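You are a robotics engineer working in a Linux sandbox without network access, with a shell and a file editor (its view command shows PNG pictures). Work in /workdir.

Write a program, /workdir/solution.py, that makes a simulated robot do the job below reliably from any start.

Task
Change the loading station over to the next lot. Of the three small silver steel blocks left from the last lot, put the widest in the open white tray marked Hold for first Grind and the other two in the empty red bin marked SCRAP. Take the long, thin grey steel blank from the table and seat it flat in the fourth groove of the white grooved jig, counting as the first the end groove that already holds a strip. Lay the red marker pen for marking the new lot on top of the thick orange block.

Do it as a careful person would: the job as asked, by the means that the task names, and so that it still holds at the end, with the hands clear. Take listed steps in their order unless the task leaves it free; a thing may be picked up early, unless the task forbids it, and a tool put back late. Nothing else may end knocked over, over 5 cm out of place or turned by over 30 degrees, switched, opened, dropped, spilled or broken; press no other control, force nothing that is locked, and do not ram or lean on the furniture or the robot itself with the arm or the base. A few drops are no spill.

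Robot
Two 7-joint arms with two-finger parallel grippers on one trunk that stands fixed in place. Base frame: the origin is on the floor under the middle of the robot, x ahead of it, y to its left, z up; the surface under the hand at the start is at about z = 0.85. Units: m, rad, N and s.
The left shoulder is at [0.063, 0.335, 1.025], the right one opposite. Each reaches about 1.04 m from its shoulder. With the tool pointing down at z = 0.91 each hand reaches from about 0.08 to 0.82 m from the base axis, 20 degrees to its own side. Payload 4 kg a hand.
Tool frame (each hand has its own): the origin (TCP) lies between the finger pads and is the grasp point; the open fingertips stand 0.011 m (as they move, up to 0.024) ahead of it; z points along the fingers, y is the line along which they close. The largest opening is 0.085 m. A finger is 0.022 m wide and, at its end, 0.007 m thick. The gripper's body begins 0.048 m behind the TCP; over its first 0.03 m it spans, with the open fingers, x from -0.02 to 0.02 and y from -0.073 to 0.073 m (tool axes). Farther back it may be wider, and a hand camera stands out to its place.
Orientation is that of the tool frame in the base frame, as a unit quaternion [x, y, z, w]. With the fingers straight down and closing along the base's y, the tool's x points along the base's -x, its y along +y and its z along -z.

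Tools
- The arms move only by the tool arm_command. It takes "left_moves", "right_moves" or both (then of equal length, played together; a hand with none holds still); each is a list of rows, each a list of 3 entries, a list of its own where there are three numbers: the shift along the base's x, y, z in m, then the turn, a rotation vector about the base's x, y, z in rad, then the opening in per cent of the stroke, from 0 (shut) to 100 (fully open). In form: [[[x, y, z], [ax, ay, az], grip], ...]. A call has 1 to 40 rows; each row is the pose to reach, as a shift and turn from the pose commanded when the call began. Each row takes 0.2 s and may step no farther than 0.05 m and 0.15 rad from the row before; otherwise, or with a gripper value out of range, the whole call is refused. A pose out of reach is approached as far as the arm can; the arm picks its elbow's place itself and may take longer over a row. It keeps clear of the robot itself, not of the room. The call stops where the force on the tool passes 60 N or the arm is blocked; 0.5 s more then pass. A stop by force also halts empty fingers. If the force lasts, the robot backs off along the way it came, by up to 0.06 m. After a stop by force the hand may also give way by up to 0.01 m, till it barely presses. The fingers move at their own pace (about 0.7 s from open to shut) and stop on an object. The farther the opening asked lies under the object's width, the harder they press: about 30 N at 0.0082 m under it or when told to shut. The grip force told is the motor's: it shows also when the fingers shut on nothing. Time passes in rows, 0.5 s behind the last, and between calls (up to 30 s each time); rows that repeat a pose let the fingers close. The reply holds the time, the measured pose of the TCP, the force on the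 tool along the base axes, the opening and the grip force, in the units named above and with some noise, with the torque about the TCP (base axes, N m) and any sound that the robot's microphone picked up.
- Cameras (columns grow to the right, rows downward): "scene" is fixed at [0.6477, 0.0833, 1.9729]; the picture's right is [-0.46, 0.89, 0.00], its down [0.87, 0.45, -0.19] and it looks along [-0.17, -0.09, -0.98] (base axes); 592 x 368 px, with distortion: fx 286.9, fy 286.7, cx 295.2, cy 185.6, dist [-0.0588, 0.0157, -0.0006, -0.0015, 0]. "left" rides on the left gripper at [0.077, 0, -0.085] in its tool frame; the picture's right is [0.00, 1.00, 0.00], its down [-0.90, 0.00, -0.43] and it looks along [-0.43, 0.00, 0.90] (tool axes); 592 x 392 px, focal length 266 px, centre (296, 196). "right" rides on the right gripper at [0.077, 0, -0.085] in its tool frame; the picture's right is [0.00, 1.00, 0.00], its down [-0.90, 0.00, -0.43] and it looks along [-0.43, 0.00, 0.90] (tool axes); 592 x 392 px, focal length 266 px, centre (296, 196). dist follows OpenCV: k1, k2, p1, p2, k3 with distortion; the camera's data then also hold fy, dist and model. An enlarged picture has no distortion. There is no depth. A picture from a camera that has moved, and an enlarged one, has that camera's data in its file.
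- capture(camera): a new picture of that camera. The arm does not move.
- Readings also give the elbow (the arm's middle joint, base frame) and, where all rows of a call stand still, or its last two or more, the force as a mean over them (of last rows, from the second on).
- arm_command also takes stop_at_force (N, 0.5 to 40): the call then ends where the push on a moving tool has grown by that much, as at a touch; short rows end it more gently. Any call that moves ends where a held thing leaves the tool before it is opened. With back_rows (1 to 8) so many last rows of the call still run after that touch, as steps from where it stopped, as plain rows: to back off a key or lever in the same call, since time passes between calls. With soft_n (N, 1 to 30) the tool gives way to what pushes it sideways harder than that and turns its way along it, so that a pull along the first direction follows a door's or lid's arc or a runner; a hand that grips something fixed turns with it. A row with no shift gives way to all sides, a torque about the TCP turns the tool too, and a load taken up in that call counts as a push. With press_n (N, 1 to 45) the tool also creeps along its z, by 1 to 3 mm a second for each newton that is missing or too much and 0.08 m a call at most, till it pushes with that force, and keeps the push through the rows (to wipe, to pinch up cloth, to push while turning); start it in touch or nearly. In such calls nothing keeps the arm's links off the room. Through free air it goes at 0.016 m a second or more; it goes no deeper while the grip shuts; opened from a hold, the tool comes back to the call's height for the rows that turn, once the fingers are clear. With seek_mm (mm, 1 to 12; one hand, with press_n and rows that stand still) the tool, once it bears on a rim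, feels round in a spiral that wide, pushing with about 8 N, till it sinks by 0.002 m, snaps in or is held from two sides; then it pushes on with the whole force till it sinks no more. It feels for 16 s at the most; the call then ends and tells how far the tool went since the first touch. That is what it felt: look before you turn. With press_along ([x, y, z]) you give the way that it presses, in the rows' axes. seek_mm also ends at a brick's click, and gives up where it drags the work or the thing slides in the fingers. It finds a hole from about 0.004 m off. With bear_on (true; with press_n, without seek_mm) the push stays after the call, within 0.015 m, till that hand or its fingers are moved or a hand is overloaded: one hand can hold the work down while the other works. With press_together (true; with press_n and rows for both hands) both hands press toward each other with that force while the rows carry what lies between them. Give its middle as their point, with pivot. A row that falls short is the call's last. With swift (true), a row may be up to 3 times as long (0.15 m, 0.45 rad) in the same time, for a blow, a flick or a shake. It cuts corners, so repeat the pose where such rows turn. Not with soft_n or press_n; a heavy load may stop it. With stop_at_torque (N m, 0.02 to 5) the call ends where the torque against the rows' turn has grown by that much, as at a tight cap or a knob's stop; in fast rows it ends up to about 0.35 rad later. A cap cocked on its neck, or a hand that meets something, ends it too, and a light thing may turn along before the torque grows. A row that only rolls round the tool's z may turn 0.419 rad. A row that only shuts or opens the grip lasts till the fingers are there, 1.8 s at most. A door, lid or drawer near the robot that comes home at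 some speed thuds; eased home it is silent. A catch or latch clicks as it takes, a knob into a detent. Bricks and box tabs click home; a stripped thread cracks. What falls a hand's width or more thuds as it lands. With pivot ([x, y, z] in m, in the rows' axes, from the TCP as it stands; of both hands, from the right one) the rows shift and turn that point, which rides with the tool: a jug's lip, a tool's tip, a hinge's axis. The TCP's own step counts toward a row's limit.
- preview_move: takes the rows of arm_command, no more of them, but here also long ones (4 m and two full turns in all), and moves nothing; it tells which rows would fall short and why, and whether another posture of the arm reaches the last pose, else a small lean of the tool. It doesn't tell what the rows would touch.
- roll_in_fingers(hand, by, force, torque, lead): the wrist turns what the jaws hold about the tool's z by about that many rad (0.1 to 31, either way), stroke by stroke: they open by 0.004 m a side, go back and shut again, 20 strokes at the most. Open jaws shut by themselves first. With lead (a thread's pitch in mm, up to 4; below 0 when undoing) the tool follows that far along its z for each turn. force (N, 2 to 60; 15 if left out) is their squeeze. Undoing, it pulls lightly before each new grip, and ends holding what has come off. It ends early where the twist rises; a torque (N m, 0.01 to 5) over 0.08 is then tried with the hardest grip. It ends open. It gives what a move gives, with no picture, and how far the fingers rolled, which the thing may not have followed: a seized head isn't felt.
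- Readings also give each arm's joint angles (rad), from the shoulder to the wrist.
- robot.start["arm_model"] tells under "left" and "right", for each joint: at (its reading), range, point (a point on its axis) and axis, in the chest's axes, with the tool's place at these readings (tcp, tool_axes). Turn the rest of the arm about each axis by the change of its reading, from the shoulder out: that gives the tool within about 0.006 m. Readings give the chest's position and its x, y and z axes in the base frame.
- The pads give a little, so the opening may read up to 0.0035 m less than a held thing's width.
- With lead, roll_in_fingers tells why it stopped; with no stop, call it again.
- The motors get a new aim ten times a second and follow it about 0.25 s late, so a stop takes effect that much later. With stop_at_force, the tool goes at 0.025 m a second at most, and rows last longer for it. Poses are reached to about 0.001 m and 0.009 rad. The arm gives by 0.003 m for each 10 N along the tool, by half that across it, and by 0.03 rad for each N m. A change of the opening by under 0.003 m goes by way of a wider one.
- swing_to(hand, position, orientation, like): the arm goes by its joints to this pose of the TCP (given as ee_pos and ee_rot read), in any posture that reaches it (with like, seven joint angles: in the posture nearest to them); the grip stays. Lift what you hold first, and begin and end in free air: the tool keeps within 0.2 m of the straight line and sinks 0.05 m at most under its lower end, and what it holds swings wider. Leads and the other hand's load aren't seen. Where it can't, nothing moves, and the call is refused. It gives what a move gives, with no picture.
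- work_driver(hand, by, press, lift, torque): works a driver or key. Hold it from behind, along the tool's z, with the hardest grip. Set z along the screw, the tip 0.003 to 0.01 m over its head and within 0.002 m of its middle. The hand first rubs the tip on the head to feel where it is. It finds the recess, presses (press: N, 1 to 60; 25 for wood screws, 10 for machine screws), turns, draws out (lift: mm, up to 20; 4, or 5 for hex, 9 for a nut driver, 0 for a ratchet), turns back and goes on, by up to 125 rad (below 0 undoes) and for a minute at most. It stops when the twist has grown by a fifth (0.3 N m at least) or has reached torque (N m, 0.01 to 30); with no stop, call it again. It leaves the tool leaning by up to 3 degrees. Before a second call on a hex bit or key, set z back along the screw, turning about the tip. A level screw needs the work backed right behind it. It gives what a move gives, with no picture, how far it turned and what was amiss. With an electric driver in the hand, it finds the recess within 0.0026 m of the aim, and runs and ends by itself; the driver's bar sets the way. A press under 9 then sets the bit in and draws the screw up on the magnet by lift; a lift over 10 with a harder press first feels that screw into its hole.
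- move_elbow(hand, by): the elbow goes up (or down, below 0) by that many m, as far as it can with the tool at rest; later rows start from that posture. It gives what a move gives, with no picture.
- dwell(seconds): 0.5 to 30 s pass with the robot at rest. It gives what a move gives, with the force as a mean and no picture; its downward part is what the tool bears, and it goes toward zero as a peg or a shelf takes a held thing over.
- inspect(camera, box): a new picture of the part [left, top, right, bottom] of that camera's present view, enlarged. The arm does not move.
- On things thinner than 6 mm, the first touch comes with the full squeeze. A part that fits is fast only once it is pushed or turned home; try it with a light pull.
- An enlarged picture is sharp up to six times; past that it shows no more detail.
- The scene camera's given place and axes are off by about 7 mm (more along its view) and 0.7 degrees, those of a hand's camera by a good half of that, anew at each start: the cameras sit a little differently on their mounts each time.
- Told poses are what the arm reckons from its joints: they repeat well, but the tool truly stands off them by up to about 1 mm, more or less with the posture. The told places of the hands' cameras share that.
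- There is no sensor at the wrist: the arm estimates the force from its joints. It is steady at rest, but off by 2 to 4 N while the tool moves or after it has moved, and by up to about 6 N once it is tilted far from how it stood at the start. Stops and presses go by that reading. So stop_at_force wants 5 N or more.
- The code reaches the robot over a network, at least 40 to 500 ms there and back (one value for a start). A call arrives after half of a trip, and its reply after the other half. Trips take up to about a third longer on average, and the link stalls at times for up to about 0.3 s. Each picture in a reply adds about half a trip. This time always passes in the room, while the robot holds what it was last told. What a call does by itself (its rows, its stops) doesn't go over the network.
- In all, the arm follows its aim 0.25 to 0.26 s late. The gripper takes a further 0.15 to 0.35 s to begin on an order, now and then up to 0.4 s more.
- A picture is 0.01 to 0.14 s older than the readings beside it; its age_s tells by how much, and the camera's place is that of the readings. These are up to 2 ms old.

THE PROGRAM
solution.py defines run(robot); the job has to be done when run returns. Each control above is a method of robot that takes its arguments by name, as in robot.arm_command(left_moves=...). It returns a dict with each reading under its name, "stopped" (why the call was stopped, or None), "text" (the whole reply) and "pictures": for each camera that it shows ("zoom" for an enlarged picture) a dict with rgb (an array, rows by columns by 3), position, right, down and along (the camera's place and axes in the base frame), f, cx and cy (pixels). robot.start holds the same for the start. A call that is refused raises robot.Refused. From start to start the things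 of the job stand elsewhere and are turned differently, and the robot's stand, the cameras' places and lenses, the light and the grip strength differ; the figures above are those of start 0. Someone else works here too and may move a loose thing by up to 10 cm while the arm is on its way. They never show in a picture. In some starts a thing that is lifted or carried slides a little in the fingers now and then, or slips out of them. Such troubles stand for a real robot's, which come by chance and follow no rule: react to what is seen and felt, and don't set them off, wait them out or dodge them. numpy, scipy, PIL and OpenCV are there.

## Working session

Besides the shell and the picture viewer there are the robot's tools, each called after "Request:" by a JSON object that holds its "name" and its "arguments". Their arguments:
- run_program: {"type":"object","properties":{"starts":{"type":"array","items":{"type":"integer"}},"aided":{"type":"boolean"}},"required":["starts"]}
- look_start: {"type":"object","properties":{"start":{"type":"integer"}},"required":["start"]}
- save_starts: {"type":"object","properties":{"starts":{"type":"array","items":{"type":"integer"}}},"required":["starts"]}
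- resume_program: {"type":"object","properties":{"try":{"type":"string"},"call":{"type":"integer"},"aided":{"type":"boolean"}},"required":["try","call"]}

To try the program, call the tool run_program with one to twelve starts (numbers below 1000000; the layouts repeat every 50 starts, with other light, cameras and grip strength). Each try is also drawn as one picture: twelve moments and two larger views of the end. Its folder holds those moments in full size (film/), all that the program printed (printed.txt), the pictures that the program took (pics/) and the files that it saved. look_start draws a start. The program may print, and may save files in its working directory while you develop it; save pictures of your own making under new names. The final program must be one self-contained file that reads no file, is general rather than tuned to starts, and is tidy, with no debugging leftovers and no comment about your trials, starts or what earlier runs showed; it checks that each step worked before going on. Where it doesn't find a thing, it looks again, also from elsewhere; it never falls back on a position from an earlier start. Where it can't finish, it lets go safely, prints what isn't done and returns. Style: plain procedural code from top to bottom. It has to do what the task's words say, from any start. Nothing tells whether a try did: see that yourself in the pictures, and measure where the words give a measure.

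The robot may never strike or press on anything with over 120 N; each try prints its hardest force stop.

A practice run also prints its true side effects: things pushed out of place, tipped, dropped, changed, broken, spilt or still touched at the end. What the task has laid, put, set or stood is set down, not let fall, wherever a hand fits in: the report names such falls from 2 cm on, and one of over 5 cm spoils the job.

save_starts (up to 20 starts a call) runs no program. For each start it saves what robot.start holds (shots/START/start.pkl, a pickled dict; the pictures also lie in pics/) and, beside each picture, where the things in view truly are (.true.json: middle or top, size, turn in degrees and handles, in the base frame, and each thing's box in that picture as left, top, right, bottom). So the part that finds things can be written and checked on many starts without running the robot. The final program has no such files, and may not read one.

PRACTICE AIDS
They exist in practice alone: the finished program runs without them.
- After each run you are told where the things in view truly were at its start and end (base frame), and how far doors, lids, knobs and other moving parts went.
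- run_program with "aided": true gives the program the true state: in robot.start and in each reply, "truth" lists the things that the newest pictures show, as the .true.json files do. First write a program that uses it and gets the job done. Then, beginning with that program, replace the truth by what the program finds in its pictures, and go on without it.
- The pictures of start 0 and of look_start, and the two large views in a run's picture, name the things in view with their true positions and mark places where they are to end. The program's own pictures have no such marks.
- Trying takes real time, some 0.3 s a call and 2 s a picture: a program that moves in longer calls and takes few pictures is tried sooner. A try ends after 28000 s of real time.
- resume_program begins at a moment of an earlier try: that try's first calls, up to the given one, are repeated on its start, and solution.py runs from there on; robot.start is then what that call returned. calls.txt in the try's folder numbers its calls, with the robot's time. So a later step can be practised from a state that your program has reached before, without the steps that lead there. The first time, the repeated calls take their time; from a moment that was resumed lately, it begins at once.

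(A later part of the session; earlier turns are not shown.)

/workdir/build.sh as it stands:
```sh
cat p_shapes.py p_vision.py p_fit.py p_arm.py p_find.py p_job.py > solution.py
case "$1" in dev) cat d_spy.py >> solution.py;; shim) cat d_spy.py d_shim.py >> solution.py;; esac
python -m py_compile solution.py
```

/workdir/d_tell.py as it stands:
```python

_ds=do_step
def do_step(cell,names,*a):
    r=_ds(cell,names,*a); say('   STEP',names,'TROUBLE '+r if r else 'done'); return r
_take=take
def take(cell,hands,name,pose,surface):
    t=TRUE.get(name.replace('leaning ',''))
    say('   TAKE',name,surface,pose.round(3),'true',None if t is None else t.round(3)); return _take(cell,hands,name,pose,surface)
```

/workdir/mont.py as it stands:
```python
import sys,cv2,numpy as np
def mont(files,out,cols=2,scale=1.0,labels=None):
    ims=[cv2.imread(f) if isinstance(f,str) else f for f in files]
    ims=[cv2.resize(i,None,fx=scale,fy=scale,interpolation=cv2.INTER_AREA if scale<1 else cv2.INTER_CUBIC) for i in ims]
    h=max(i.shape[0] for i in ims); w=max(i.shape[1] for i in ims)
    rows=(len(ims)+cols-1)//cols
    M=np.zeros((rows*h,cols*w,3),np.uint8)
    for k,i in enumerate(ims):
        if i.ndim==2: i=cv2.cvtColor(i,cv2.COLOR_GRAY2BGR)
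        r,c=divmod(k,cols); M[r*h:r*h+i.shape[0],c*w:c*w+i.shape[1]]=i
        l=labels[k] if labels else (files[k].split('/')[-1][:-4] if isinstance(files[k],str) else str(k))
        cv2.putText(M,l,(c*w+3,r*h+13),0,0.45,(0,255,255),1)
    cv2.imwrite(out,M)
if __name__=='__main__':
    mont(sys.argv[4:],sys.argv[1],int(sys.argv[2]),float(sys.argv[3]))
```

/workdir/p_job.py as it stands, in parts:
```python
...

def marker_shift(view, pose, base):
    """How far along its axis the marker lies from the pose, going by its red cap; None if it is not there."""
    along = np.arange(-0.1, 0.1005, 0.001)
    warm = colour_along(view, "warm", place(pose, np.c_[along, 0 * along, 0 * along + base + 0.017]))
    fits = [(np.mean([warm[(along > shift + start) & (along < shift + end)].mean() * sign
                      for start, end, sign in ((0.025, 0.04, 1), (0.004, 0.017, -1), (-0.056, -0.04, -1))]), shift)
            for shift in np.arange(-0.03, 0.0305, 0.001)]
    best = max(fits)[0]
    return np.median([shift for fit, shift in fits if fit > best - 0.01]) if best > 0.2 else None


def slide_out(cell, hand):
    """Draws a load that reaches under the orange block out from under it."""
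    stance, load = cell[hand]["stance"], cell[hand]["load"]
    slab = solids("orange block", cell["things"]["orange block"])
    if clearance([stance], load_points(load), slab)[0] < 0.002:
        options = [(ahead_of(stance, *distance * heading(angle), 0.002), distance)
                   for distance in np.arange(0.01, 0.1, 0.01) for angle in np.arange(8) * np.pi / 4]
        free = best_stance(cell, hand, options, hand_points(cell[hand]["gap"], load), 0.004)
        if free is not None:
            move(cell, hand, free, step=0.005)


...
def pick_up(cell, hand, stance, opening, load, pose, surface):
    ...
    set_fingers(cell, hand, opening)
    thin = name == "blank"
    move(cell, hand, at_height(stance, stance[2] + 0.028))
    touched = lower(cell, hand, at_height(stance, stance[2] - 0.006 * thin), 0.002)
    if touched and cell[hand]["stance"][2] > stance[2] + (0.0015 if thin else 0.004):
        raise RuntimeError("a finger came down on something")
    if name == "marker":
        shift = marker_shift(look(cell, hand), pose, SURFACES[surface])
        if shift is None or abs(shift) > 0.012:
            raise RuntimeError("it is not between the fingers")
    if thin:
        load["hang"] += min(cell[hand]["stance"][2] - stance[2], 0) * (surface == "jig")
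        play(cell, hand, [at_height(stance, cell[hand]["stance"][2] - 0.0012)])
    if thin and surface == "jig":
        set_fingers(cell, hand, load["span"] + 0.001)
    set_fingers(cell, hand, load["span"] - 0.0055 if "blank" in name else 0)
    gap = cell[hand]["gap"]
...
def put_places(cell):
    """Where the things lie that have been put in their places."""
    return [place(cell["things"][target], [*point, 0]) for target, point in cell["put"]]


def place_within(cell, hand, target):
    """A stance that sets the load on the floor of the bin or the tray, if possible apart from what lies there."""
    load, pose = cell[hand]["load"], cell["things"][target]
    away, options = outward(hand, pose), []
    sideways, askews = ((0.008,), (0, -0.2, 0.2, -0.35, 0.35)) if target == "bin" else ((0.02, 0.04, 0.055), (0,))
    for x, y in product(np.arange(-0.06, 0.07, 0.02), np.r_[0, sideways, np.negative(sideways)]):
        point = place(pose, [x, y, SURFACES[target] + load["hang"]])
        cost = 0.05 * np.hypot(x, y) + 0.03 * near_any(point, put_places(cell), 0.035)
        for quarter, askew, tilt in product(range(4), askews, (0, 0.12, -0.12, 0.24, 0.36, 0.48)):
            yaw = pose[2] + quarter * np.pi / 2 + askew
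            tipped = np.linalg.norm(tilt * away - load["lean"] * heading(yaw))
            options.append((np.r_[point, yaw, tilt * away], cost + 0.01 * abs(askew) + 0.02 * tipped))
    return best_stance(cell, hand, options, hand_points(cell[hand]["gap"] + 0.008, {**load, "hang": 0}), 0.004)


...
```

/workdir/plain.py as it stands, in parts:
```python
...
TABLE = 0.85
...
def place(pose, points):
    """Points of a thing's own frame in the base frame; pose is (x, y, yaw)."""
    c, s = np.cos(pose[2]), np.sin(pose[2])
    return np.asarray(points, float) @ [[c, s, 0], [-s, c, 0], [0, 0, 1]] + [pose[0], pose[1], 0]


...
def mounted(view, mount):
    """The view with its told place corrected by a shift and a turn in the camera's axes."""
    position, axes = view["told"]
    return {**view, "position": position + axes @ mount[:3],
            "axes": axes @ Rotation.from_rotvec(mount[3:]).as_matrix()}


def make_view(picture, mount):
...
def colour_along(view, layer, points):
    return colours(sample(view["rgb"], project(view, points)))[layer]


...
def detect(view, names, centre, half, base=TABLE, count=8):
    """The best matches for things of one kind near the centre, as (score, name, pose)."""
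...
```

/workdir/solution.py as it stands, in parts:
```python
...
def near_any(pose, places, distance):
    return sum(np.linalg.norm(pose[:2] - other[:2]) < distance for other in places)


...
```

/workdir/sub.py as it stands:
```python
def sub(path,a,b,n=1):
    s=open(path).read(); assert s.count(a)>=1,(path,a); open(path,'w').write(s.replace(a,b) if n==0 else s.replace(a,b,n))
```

View /workdir/pics/a.png

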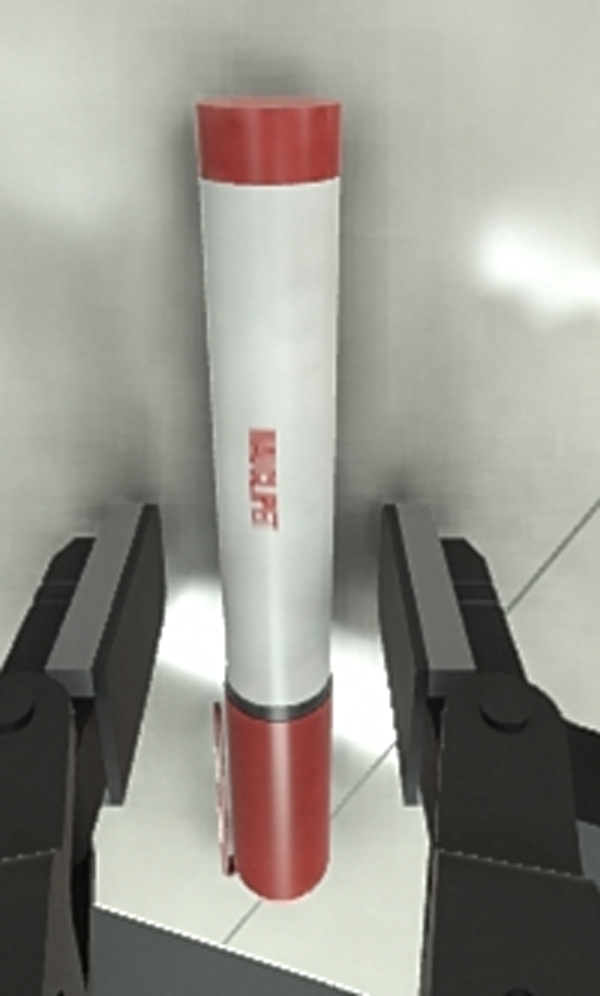

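```bash
cd /workdir; cat > t42.py <<'E'
from plain import *
import json,glob,os,pickle,sys
def load(p):
    j=json.load(open(p+'.json')); j['rgb']=cv2.imread(p+'.png')[...,::-1]; return j
cases=[]
for d in sorted(glob.glob('runs/0[3-6]*_start*')):
    fs=sorted(f[:-5] for f in glob.glob(d+'/pics/*.json') if 'true' not in f)
    for a,b in zip(fs,fs[1:]):
        if a.endswith('zoom') and not b.endswith('zoom') and not b.endswith('scene'):
            ja,jb=json.load(open(a+'.json')),json.load(open(b+'.json'))
            if jb['position'][2]<0.985 and abs(ja['f']-385.7)<15 and np.linalg.norm(np.subtract(ja['position'],jb['position'])[:2])<0.25:
                cases.append((a,b))
print(len(cases))
out=[]
for a,b in cases:
    v=make_view(load(a),np.zeros(6))
    ax=v['axes'][:,2]
    c=v['position']+ax*(TABLE-v['position'][2])/ax[2]
    m=detect(v,['marker'],c,(0.1,0.1),count=2)
    if m and m[0][0]>0.68: out.append((a,b,m[0][2]))
pickle.dump(out,open('mcases.pkl','wb')); print(len(out))
E
time python t42.py
```

```text
139
135
real	1m8.546s
user	1m6.144s
sys	0m0.722s
```

```bash
cd /workdir; python - <<'E'
from mont import mont
d='runs/062_start41/pics/';e='runs/062_start48/pics/'
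import glob
print(sorted(x.split('/')[-1][:-4] for x in glob.glob(d+'*.png')))
fs=[d+n+'.png' for n in ('081_right','084_right','087_right','095_right','110_right','112_right','115_right','123_right')]+[e+n+'.png' for n in ('079_right','087_right','102_right','110_right')]
mont(fs,'pics/b.png',3,1.0)
E
```

```text
['000_left', '000_right', '000_scene', '001_right', '005_left', '008_left', '012_right', '015_right', '017_right', '020_right', '022_right', '025_right', '027_right', '031_left', '032_left', '035_left', '038_left', '041_zoom', '051_left', '053_left', '055_left', '064_left', '069_right', '071_zoom', '081_right', '084_right', '087_right', '095_right', '098_right', '100_zoom', '110_right', '112_right', '115_right', '123_right', '127_left', '129_zoom', '140_left', '142_left', '150_zoom', '153_left', '155_zoom', '160_left', '165_left', '174_zoom']
```

View /workdir/pics/b.png

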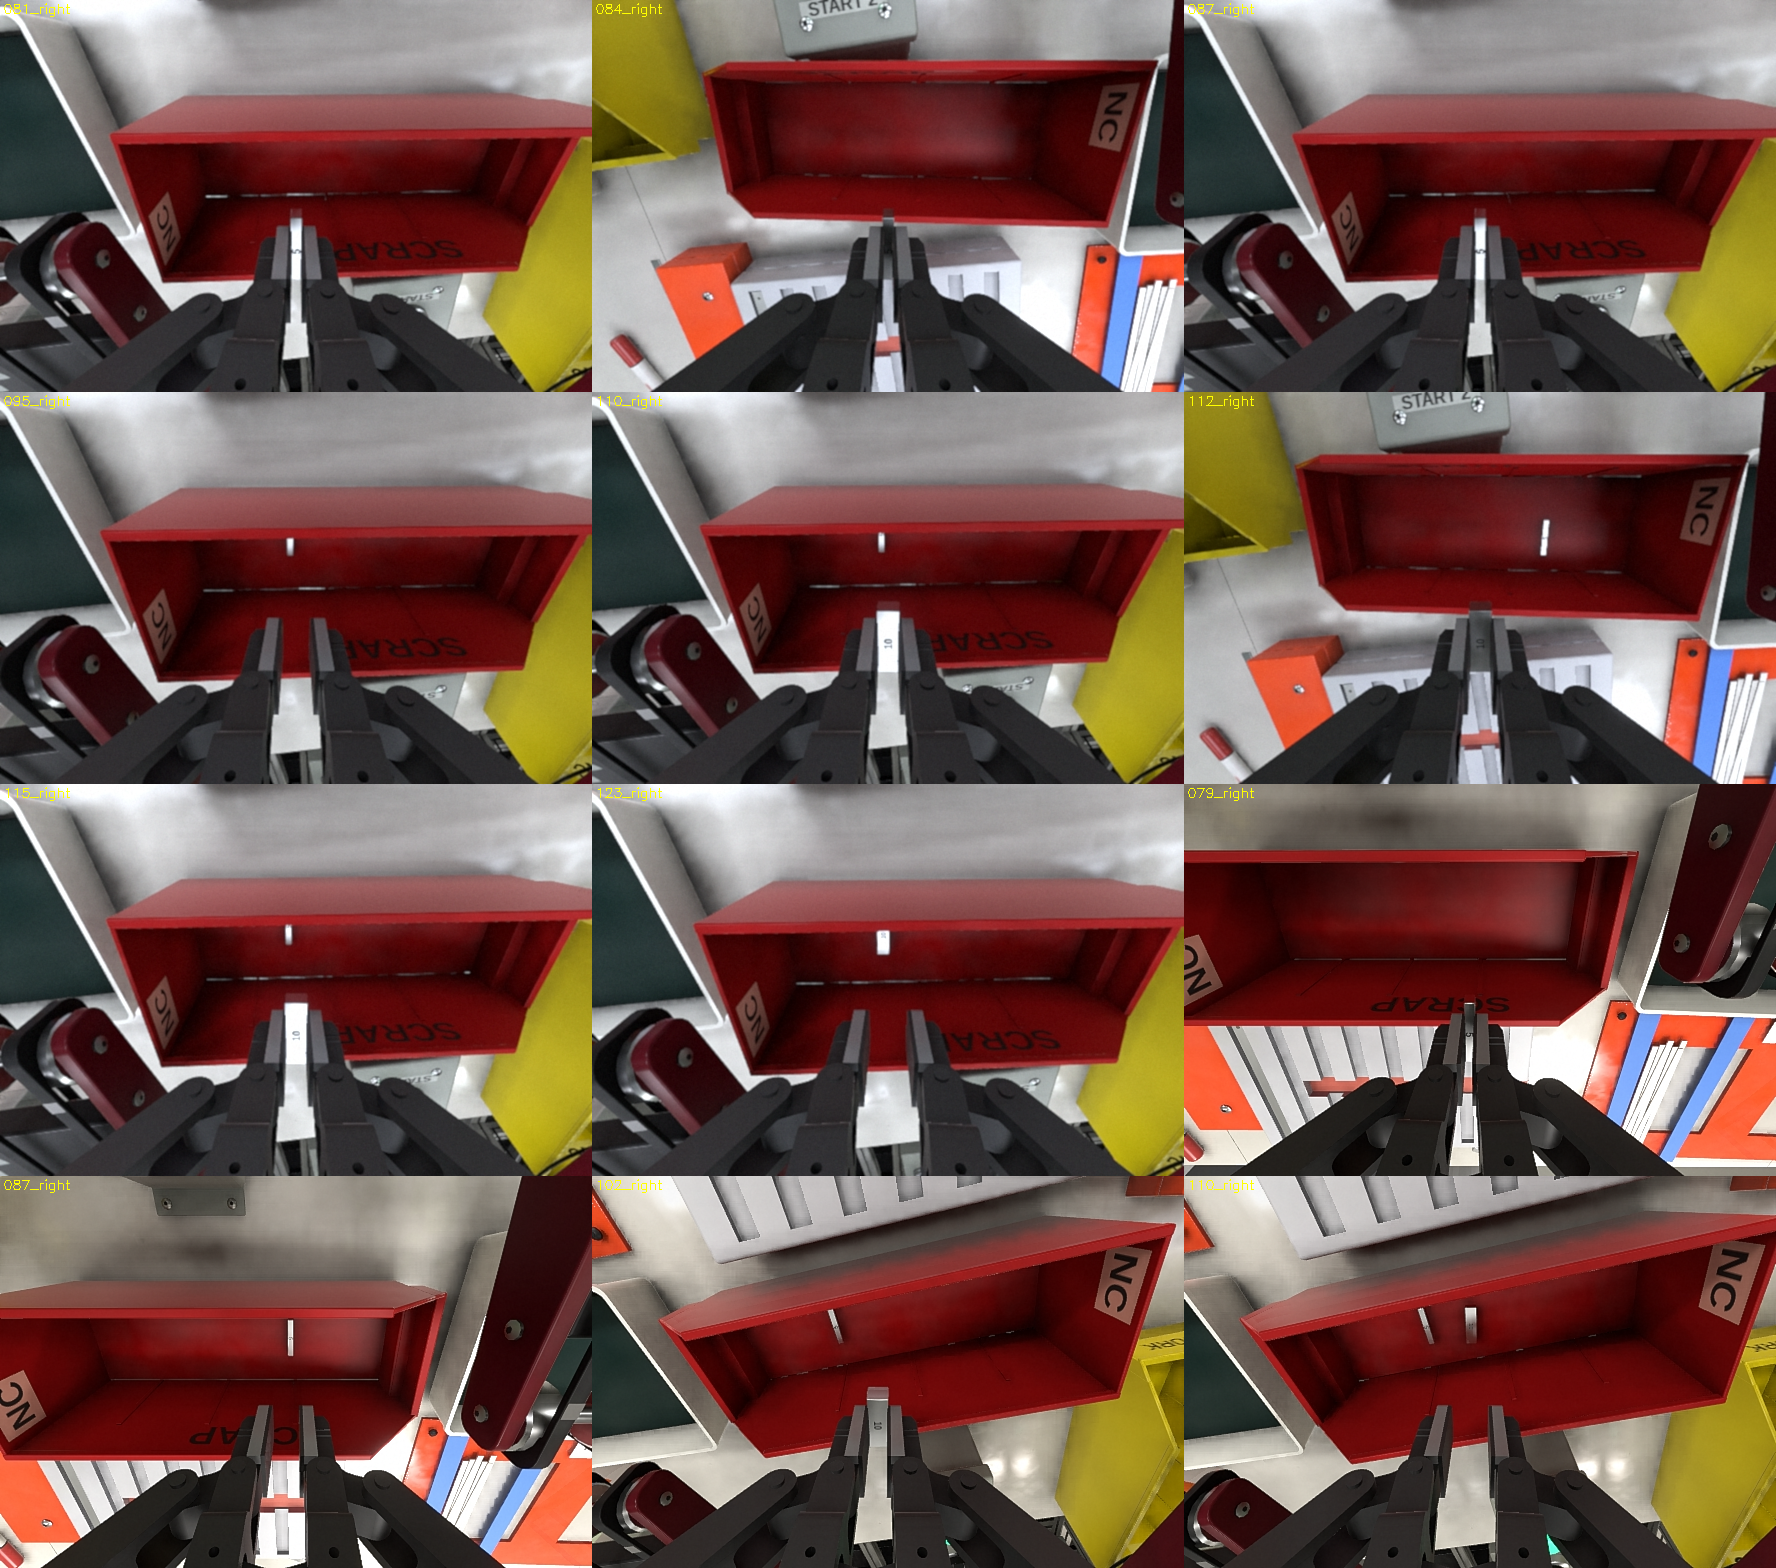

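```bash
cd /workdir; cat > t43.py <<'E'
from plain import *
import json,glob,os,pickle,sys
def load(p):
    j=json.load(open(p+'.json')); j['rgb']=cv2.imread(p+'.png')[...,::-1]; return j
def ms(view, pose, base, ys):
    along = np.arange(-0.1, 0.1005, 0.001)
    warm = np.max([colour_along(view, "warm", place(pose, [(x, y, base + 0.0165) for x in along])) for y in ys],0)
    fits = [(np.mean([warm[(along > shift + start) & (along < shift + end)].mean() * sign
                      for start, end, sign in ((0.025, 0.04, 1), (0.004, 0.017, -1), (-0.056, -0.04, -1))]), shift)
            for shift in np.arange(-0.03, 0.0305, 0.001)]
    best = max(fits)[0]
    return round(best,3), round(np.median([shift for fit, shift in fits if fit > best - 0.01])*1000,1)
R=[]
for a,b,pose in pickle.load(open('mcases.pkl','rb')):
    v=make_view(load(b),np.zeros(6))
    o,n=ms(v,pose,TABLE,[0]),ms(v,pose,TABLE,[-0.005,0,0.005])
    R.append((*o,*n))
    if o[0]<0.3 or n[0]<0.3 or abs(n[1])>7: print(b,o,n)
R=np.array(R); print(np.percentile(R[:,3],[0,5,50,95,100]))
E
python t43.py
```

```text
runs/031_start17/pics/162_left (np.float32(0.0), np.float64(0.0)) (np.float32(0.0), np.float64(0.0))
runs/041_start28/pics/159_right (np.float32(0.333), np.float64(6.5)) (np.float32(0.295), np.float64(7.5))
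runs/041_start29/pics/156_right (np.float32(0.0), np.float64(0.0)) (np.float32(0.0), np.float64(0.0))
runs/041_start29/pics/172_right (np.float32(0.333), np.float64(7.5)) (np.float32(0.333), np.float64(9.0))
runs/041_start33/pics/155_right (np.float32(0.0), np.float64(0.0)) (np.float32(0.0), np.float64(0.0))
runs/042_start39/pics/156_left (np.float32(0.314), np.float64(7.5)) (np.float32(0.236), np.float64(8.0))
runs/044_start38/pics/186_left (np.float32(0.0), np.float64(0.0)) (np.float32(0.0), np.float64(0.0))
runs/046_start123/pics/187_right (np.float32(0.0), np.float64(0.0)) (np.float32(0.0), np.float64(0.0))
runs/046_start123/pics/203_right (np.float32(0.333), np.float64(6.0)) (np.float32(0.317), np.float64(7.5))
runs/046_start138/pics/157_left (np.float32(0.333), np.float64(-5.0)) (np.float32(0.333), np.float64(-7.5))
runs/049_start1004/pics/164_left (np.float32(0.333), np.float64(8.5)) (np.float32(0.298), np.float64(9.5))
runs/049_start1007/pics/201_right (np.float32(0.0), np.float64(0.0)) (np.float32(0.0), np.float64(0.0))
runs/050_start1015/pics/244_right (np.float32(0.0), np.float64(0.0)) (np.float32(0.0), np.float64(0.0))
runs/050_start1023/pics/155_right (np.float32(0.333), np.float64(-8.0)) (np.float32(0.333), np.float64(-9.0))
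runs/051_start1012/pics/145_left (np.float32(0.0), np.float64(0.0)) (np.float32(0.0), np.float64(0.0))
runs/052_start1031/pics/171_left (np.float32(0.333), np.float64(6.0)) (np.float32(0.263), np.float64(7.0))
runs/054_start1031/pics/165_right (np.float32(0.234), np.float64(-2.0)) (np.float32(0.333), np.float64(-8.0))
runs/055_start1031/pics/174_left (np.float32(0.325), np.float64(8.5)) (np.float32(0.222), np.float64(9.5))
runs/061_start2010/pics/152_left (np.float32(0.0), np.float64(0.0)) (np.float32(0.0), np.float64(0.0))
runs/061_start2038/pics/186_left (np.float32(0.0), np.float64(0.0)) (np.float32(0.0), np.float64(0.0))
runs/061_start3011/pics/156_right (np.float32(0.333), np.float64(-4.0)) (np.float32(0.289), np.float64(-7.0))
runs/062_start42/pics/163_left (np.float32(0.0), np.float64(0.0)) (np.float32(0.0), np.float64(0.0))
runs/062_start43/pics/153_right (np.float32(0.25), np.float64(10.5)) (np.float32(0.333), np.float64(2.0))
runs/062_start43/pics/169_right (np.float32(0.167), np.float64(8.5)) (np.float32(0.333), np.float64(-3.5))
runs/062_start43/pics/184_right (np.float32(0.177), np.float64(8.0)) (np.float32(0.333), np.float64(-4.0))
runs/062_start44/pics/151_right (np.float32(0.333), np.float64(5.0)) (np.float32(0.329), np.float64(7.5))
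runs/062_start47/pics/154_left (np.float32(0.0), np.float64(0.0)) (np.float32(0.0), np.float64(0.0))
[-9.   -6.   -1.    7.15  9.5 ]
```

```bash
cd /workdir; cat > t43.py <<'E'
from plain import *
import json,glob,os,pickle,sys
from mont import mont
def load(p):
    j=json.load(open(p+'.json')); j['rgb']=cv2.imread(p+'.png')[...,::-1]; return j
def ms(view, pose, base):
    along = np.arange(-0.03, 0.08, 0.001)
    # A highlight can run all along the cap, so three lines are followed.
    warm = np.max([colour_along(view, "warm", place(pose, [(x, y, base + 0.0165) for x in along]))
                   for y in (-0.005, 0, 0.005)], axis=0)
    fits = [(warm[abs(along - shift - 0.036) < 0.014].mean() - warm[abs(along - shift - 0.009) < 0.009].mean(), shift)
            for shift in np.arange(-0.03, 0.0305, 0.001)]
    best = max(fits)[0]
    return round(float(best),3), round(float(np.median([shift for fit, shift in fits if fit > best - 0.03]))*1000,1)
R=[];Z=[]
for a,b,pose in pickle.load(open('mcases.pkl','rb')):
    v=make_view(load(b),np.zeros(6))
    n=ms(v,pose,TABLE)
    R.append(n)
    if n[0]<0.95 or abs(n[1])>7: print(b,n)
    if n[0]<0.5: Z.append(b+'.png')
R=np.array(R); print(np.percentile(R[R[:,0]>0.5,1],[0,5,50,95,100]))
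mont(Z,'pics/a.png',4,0.6,[z[5:-4] for z in Z])
E
python t43.py
```

```text
runs/031_start17/pics/162_left (0.0, 0.0)
runs/031_start17/pics/178_left (1.0, -8.0)
runs/041_start29/pics/156_right (0.0, 0.0)
runs/041_start33/pics/155_right (0.0, 0.0)
runs/044_start38/pics/186_left (0.0, 0.0)
runs/046_start123/pics/187_right (0.0, 0.0)
runs/049_start1007/pics/201_right (0.0, 0.0)
runs/050_start1015/pics/244_right (0.0, 0.0)
runs/050_start1023/pics/155_right (1.0, -9.0)
runs/051_start1012/pics/145_left (0.0, 0.0)
runs/055_start1018/pics/178_left (1.0, 8.0)
runs/061_start2010/pics/152_left (0.0, 0.0)
runs/061_start2038/pics/186_left (0.0, 0.0)
runs/061_start3011/pics/156_right (1.0, -10.0)
runs/061_start3018/pics/155_left (1.0, 8.0)
runs/062_start42/pics/163_left (0.0, 0.0)
runs/062_start47/pics/154_left (0.0, 0.0)
[-10.   -6.5  -2.    5.    8. ]
```

View /workdir/pics/a.png

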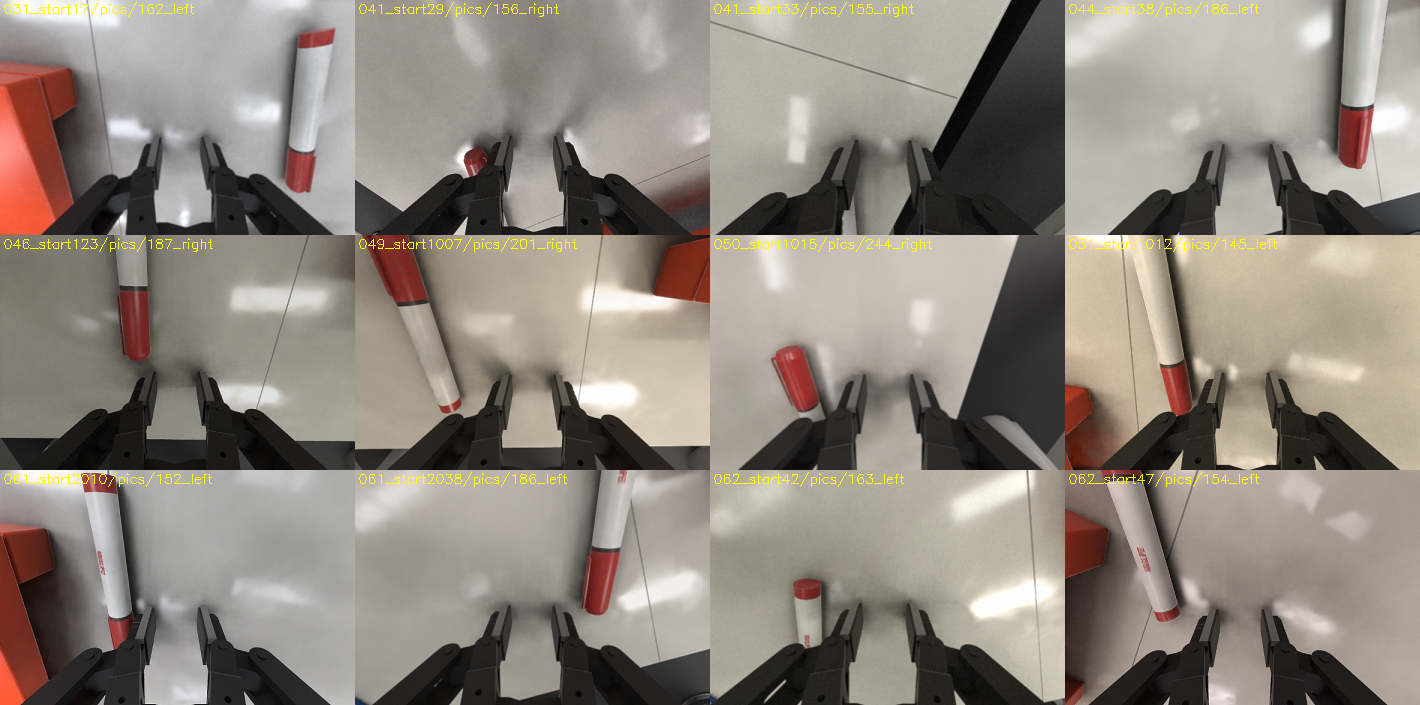

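```bash
cd /workdir; python - <<'E'
from sub import sub
s=open('p_job.py').read()
a=s.index('def marker_shift'); b=s.index('def slide_out')
s=s[:a]+'''def marker_shift(view, pose, base):
    """How far along its axis the marker lies from the pose, going by its red cap; None if it is not there."""
    along = np.arange(-0.03, 0.08, 0.001)
    # A highlight can run all along the cap, so three lines are followed.
    warm = np.max([colour_along(view, "warm", place(pose, [(x, y, base + 0.0165) for x in along]))
                   for y in (-0.005, 0, 0.005)], axis=0)
    fits = [(warm[abs(along - shift - 0.036) < 0.014].mean() - warm[abs(along - shift - 0.009) < 0.009].mean(), shift)
            for shift in np.arange(-0.03, 0.0305, 0.001)]
    best = max(fits)[0]
    return np.median([shift for fit, shift in fits if fit > best - 0.03]) if best > 0.45 else None


'''+s[b:]
open('p_job.py','w').write(s)
sub('p_job.py','abs(shift) > 0.012:','abs(shift) > 0.016:')
sub('p_job.py','''        cost = 0.05 * np.hypot(x, y) + 0.03 * near_any(point, put_places(cell), 0.035)
''','''        crowding = sum(max(0.04 - np.linalg.norm(point[:2] - other[:2]), 0) for other in put_places(cell))
        cost = 0.05 * np.hypot(x, y) + 2 * crowding
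''')
E
./build.sh dev; cat d_tell.py >> solution.py; awk 'length>120' p_*.py; ls shots | tr '\n' ' ' | cut -c1-1200; cat chk.py | head -60; cat rep.sh
```

```text
0 1 10 11 12 13 14 15 16 17 18 19 2 2000 2001 2002 2003 2004 2005 2006 2007 2008 2009 2010 2011 2012 2013 2014 2015 2016 2017 2018 2019 2020 2021 2022 2023 2024 2025 2026 2027 2028 2029 2030 2031 2032 2033 2034 2035 2036 2037 2038 2039 3 3000 3001 3002 3003 3004 3005 3006 3007 3008 3009 3010 3011 3012 3013 3014 3015 3016 3017 3018 3019 3020 3021 3022 3023 3024 3025 3026 3027 3028 3029 3030 3031 3032 3033 3034 3035 3036 3037 3038 3039 4 4000 4001 4002 4003 4004 4005 4006 4007 4008 4009 4010 4011 4012 4013 4014 4015 4016 4017 4018 4019 4020 4021 4022 4023 4024 4025 4026 4027 4028 4029 4030 4031 4032 4033 4034 4035 4036 4037 4038 4039 5 6 7 8 9 
import pickle,glob,sys,numpy as np
for d in sorted(glob.glob('runs/%s*'%sys.argv[1])):
    T=pickle.load(open(d+'/log.pkl','rb'))[-1]['true']
    def rel(a,b):
        p=T[a];c,s=np.cos(p[2]),np.sin(p[2]); return ((T[b][:2]-p[:2])@[[c,-s],[s,c]]*1000).round().astype(int).tolist()+[int(round(T[b][3]*1000))]
    print(d[5:],'bin',rel('bin','block 5'),rel('bin','block 10'),'tray',rel('tray','block 20'),'jig',rel('jig','blank'),'top',rel('orange block','marker'),open(d+'/printed.txt').read().strip())
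for d in runs/$1*; do echo "== $d $(grep -c '^#' $d/say.txt) calls"; grep "TROUBLE\|TAKE\|INJECT\|HELD\|CAL.*False\|put_aside\b.*None${2:+\|MOVED}" $d/say.txt | grep -v still_there | sed 's/ F \[.*//; s/  */ /g' | cut -c1-150; done
```

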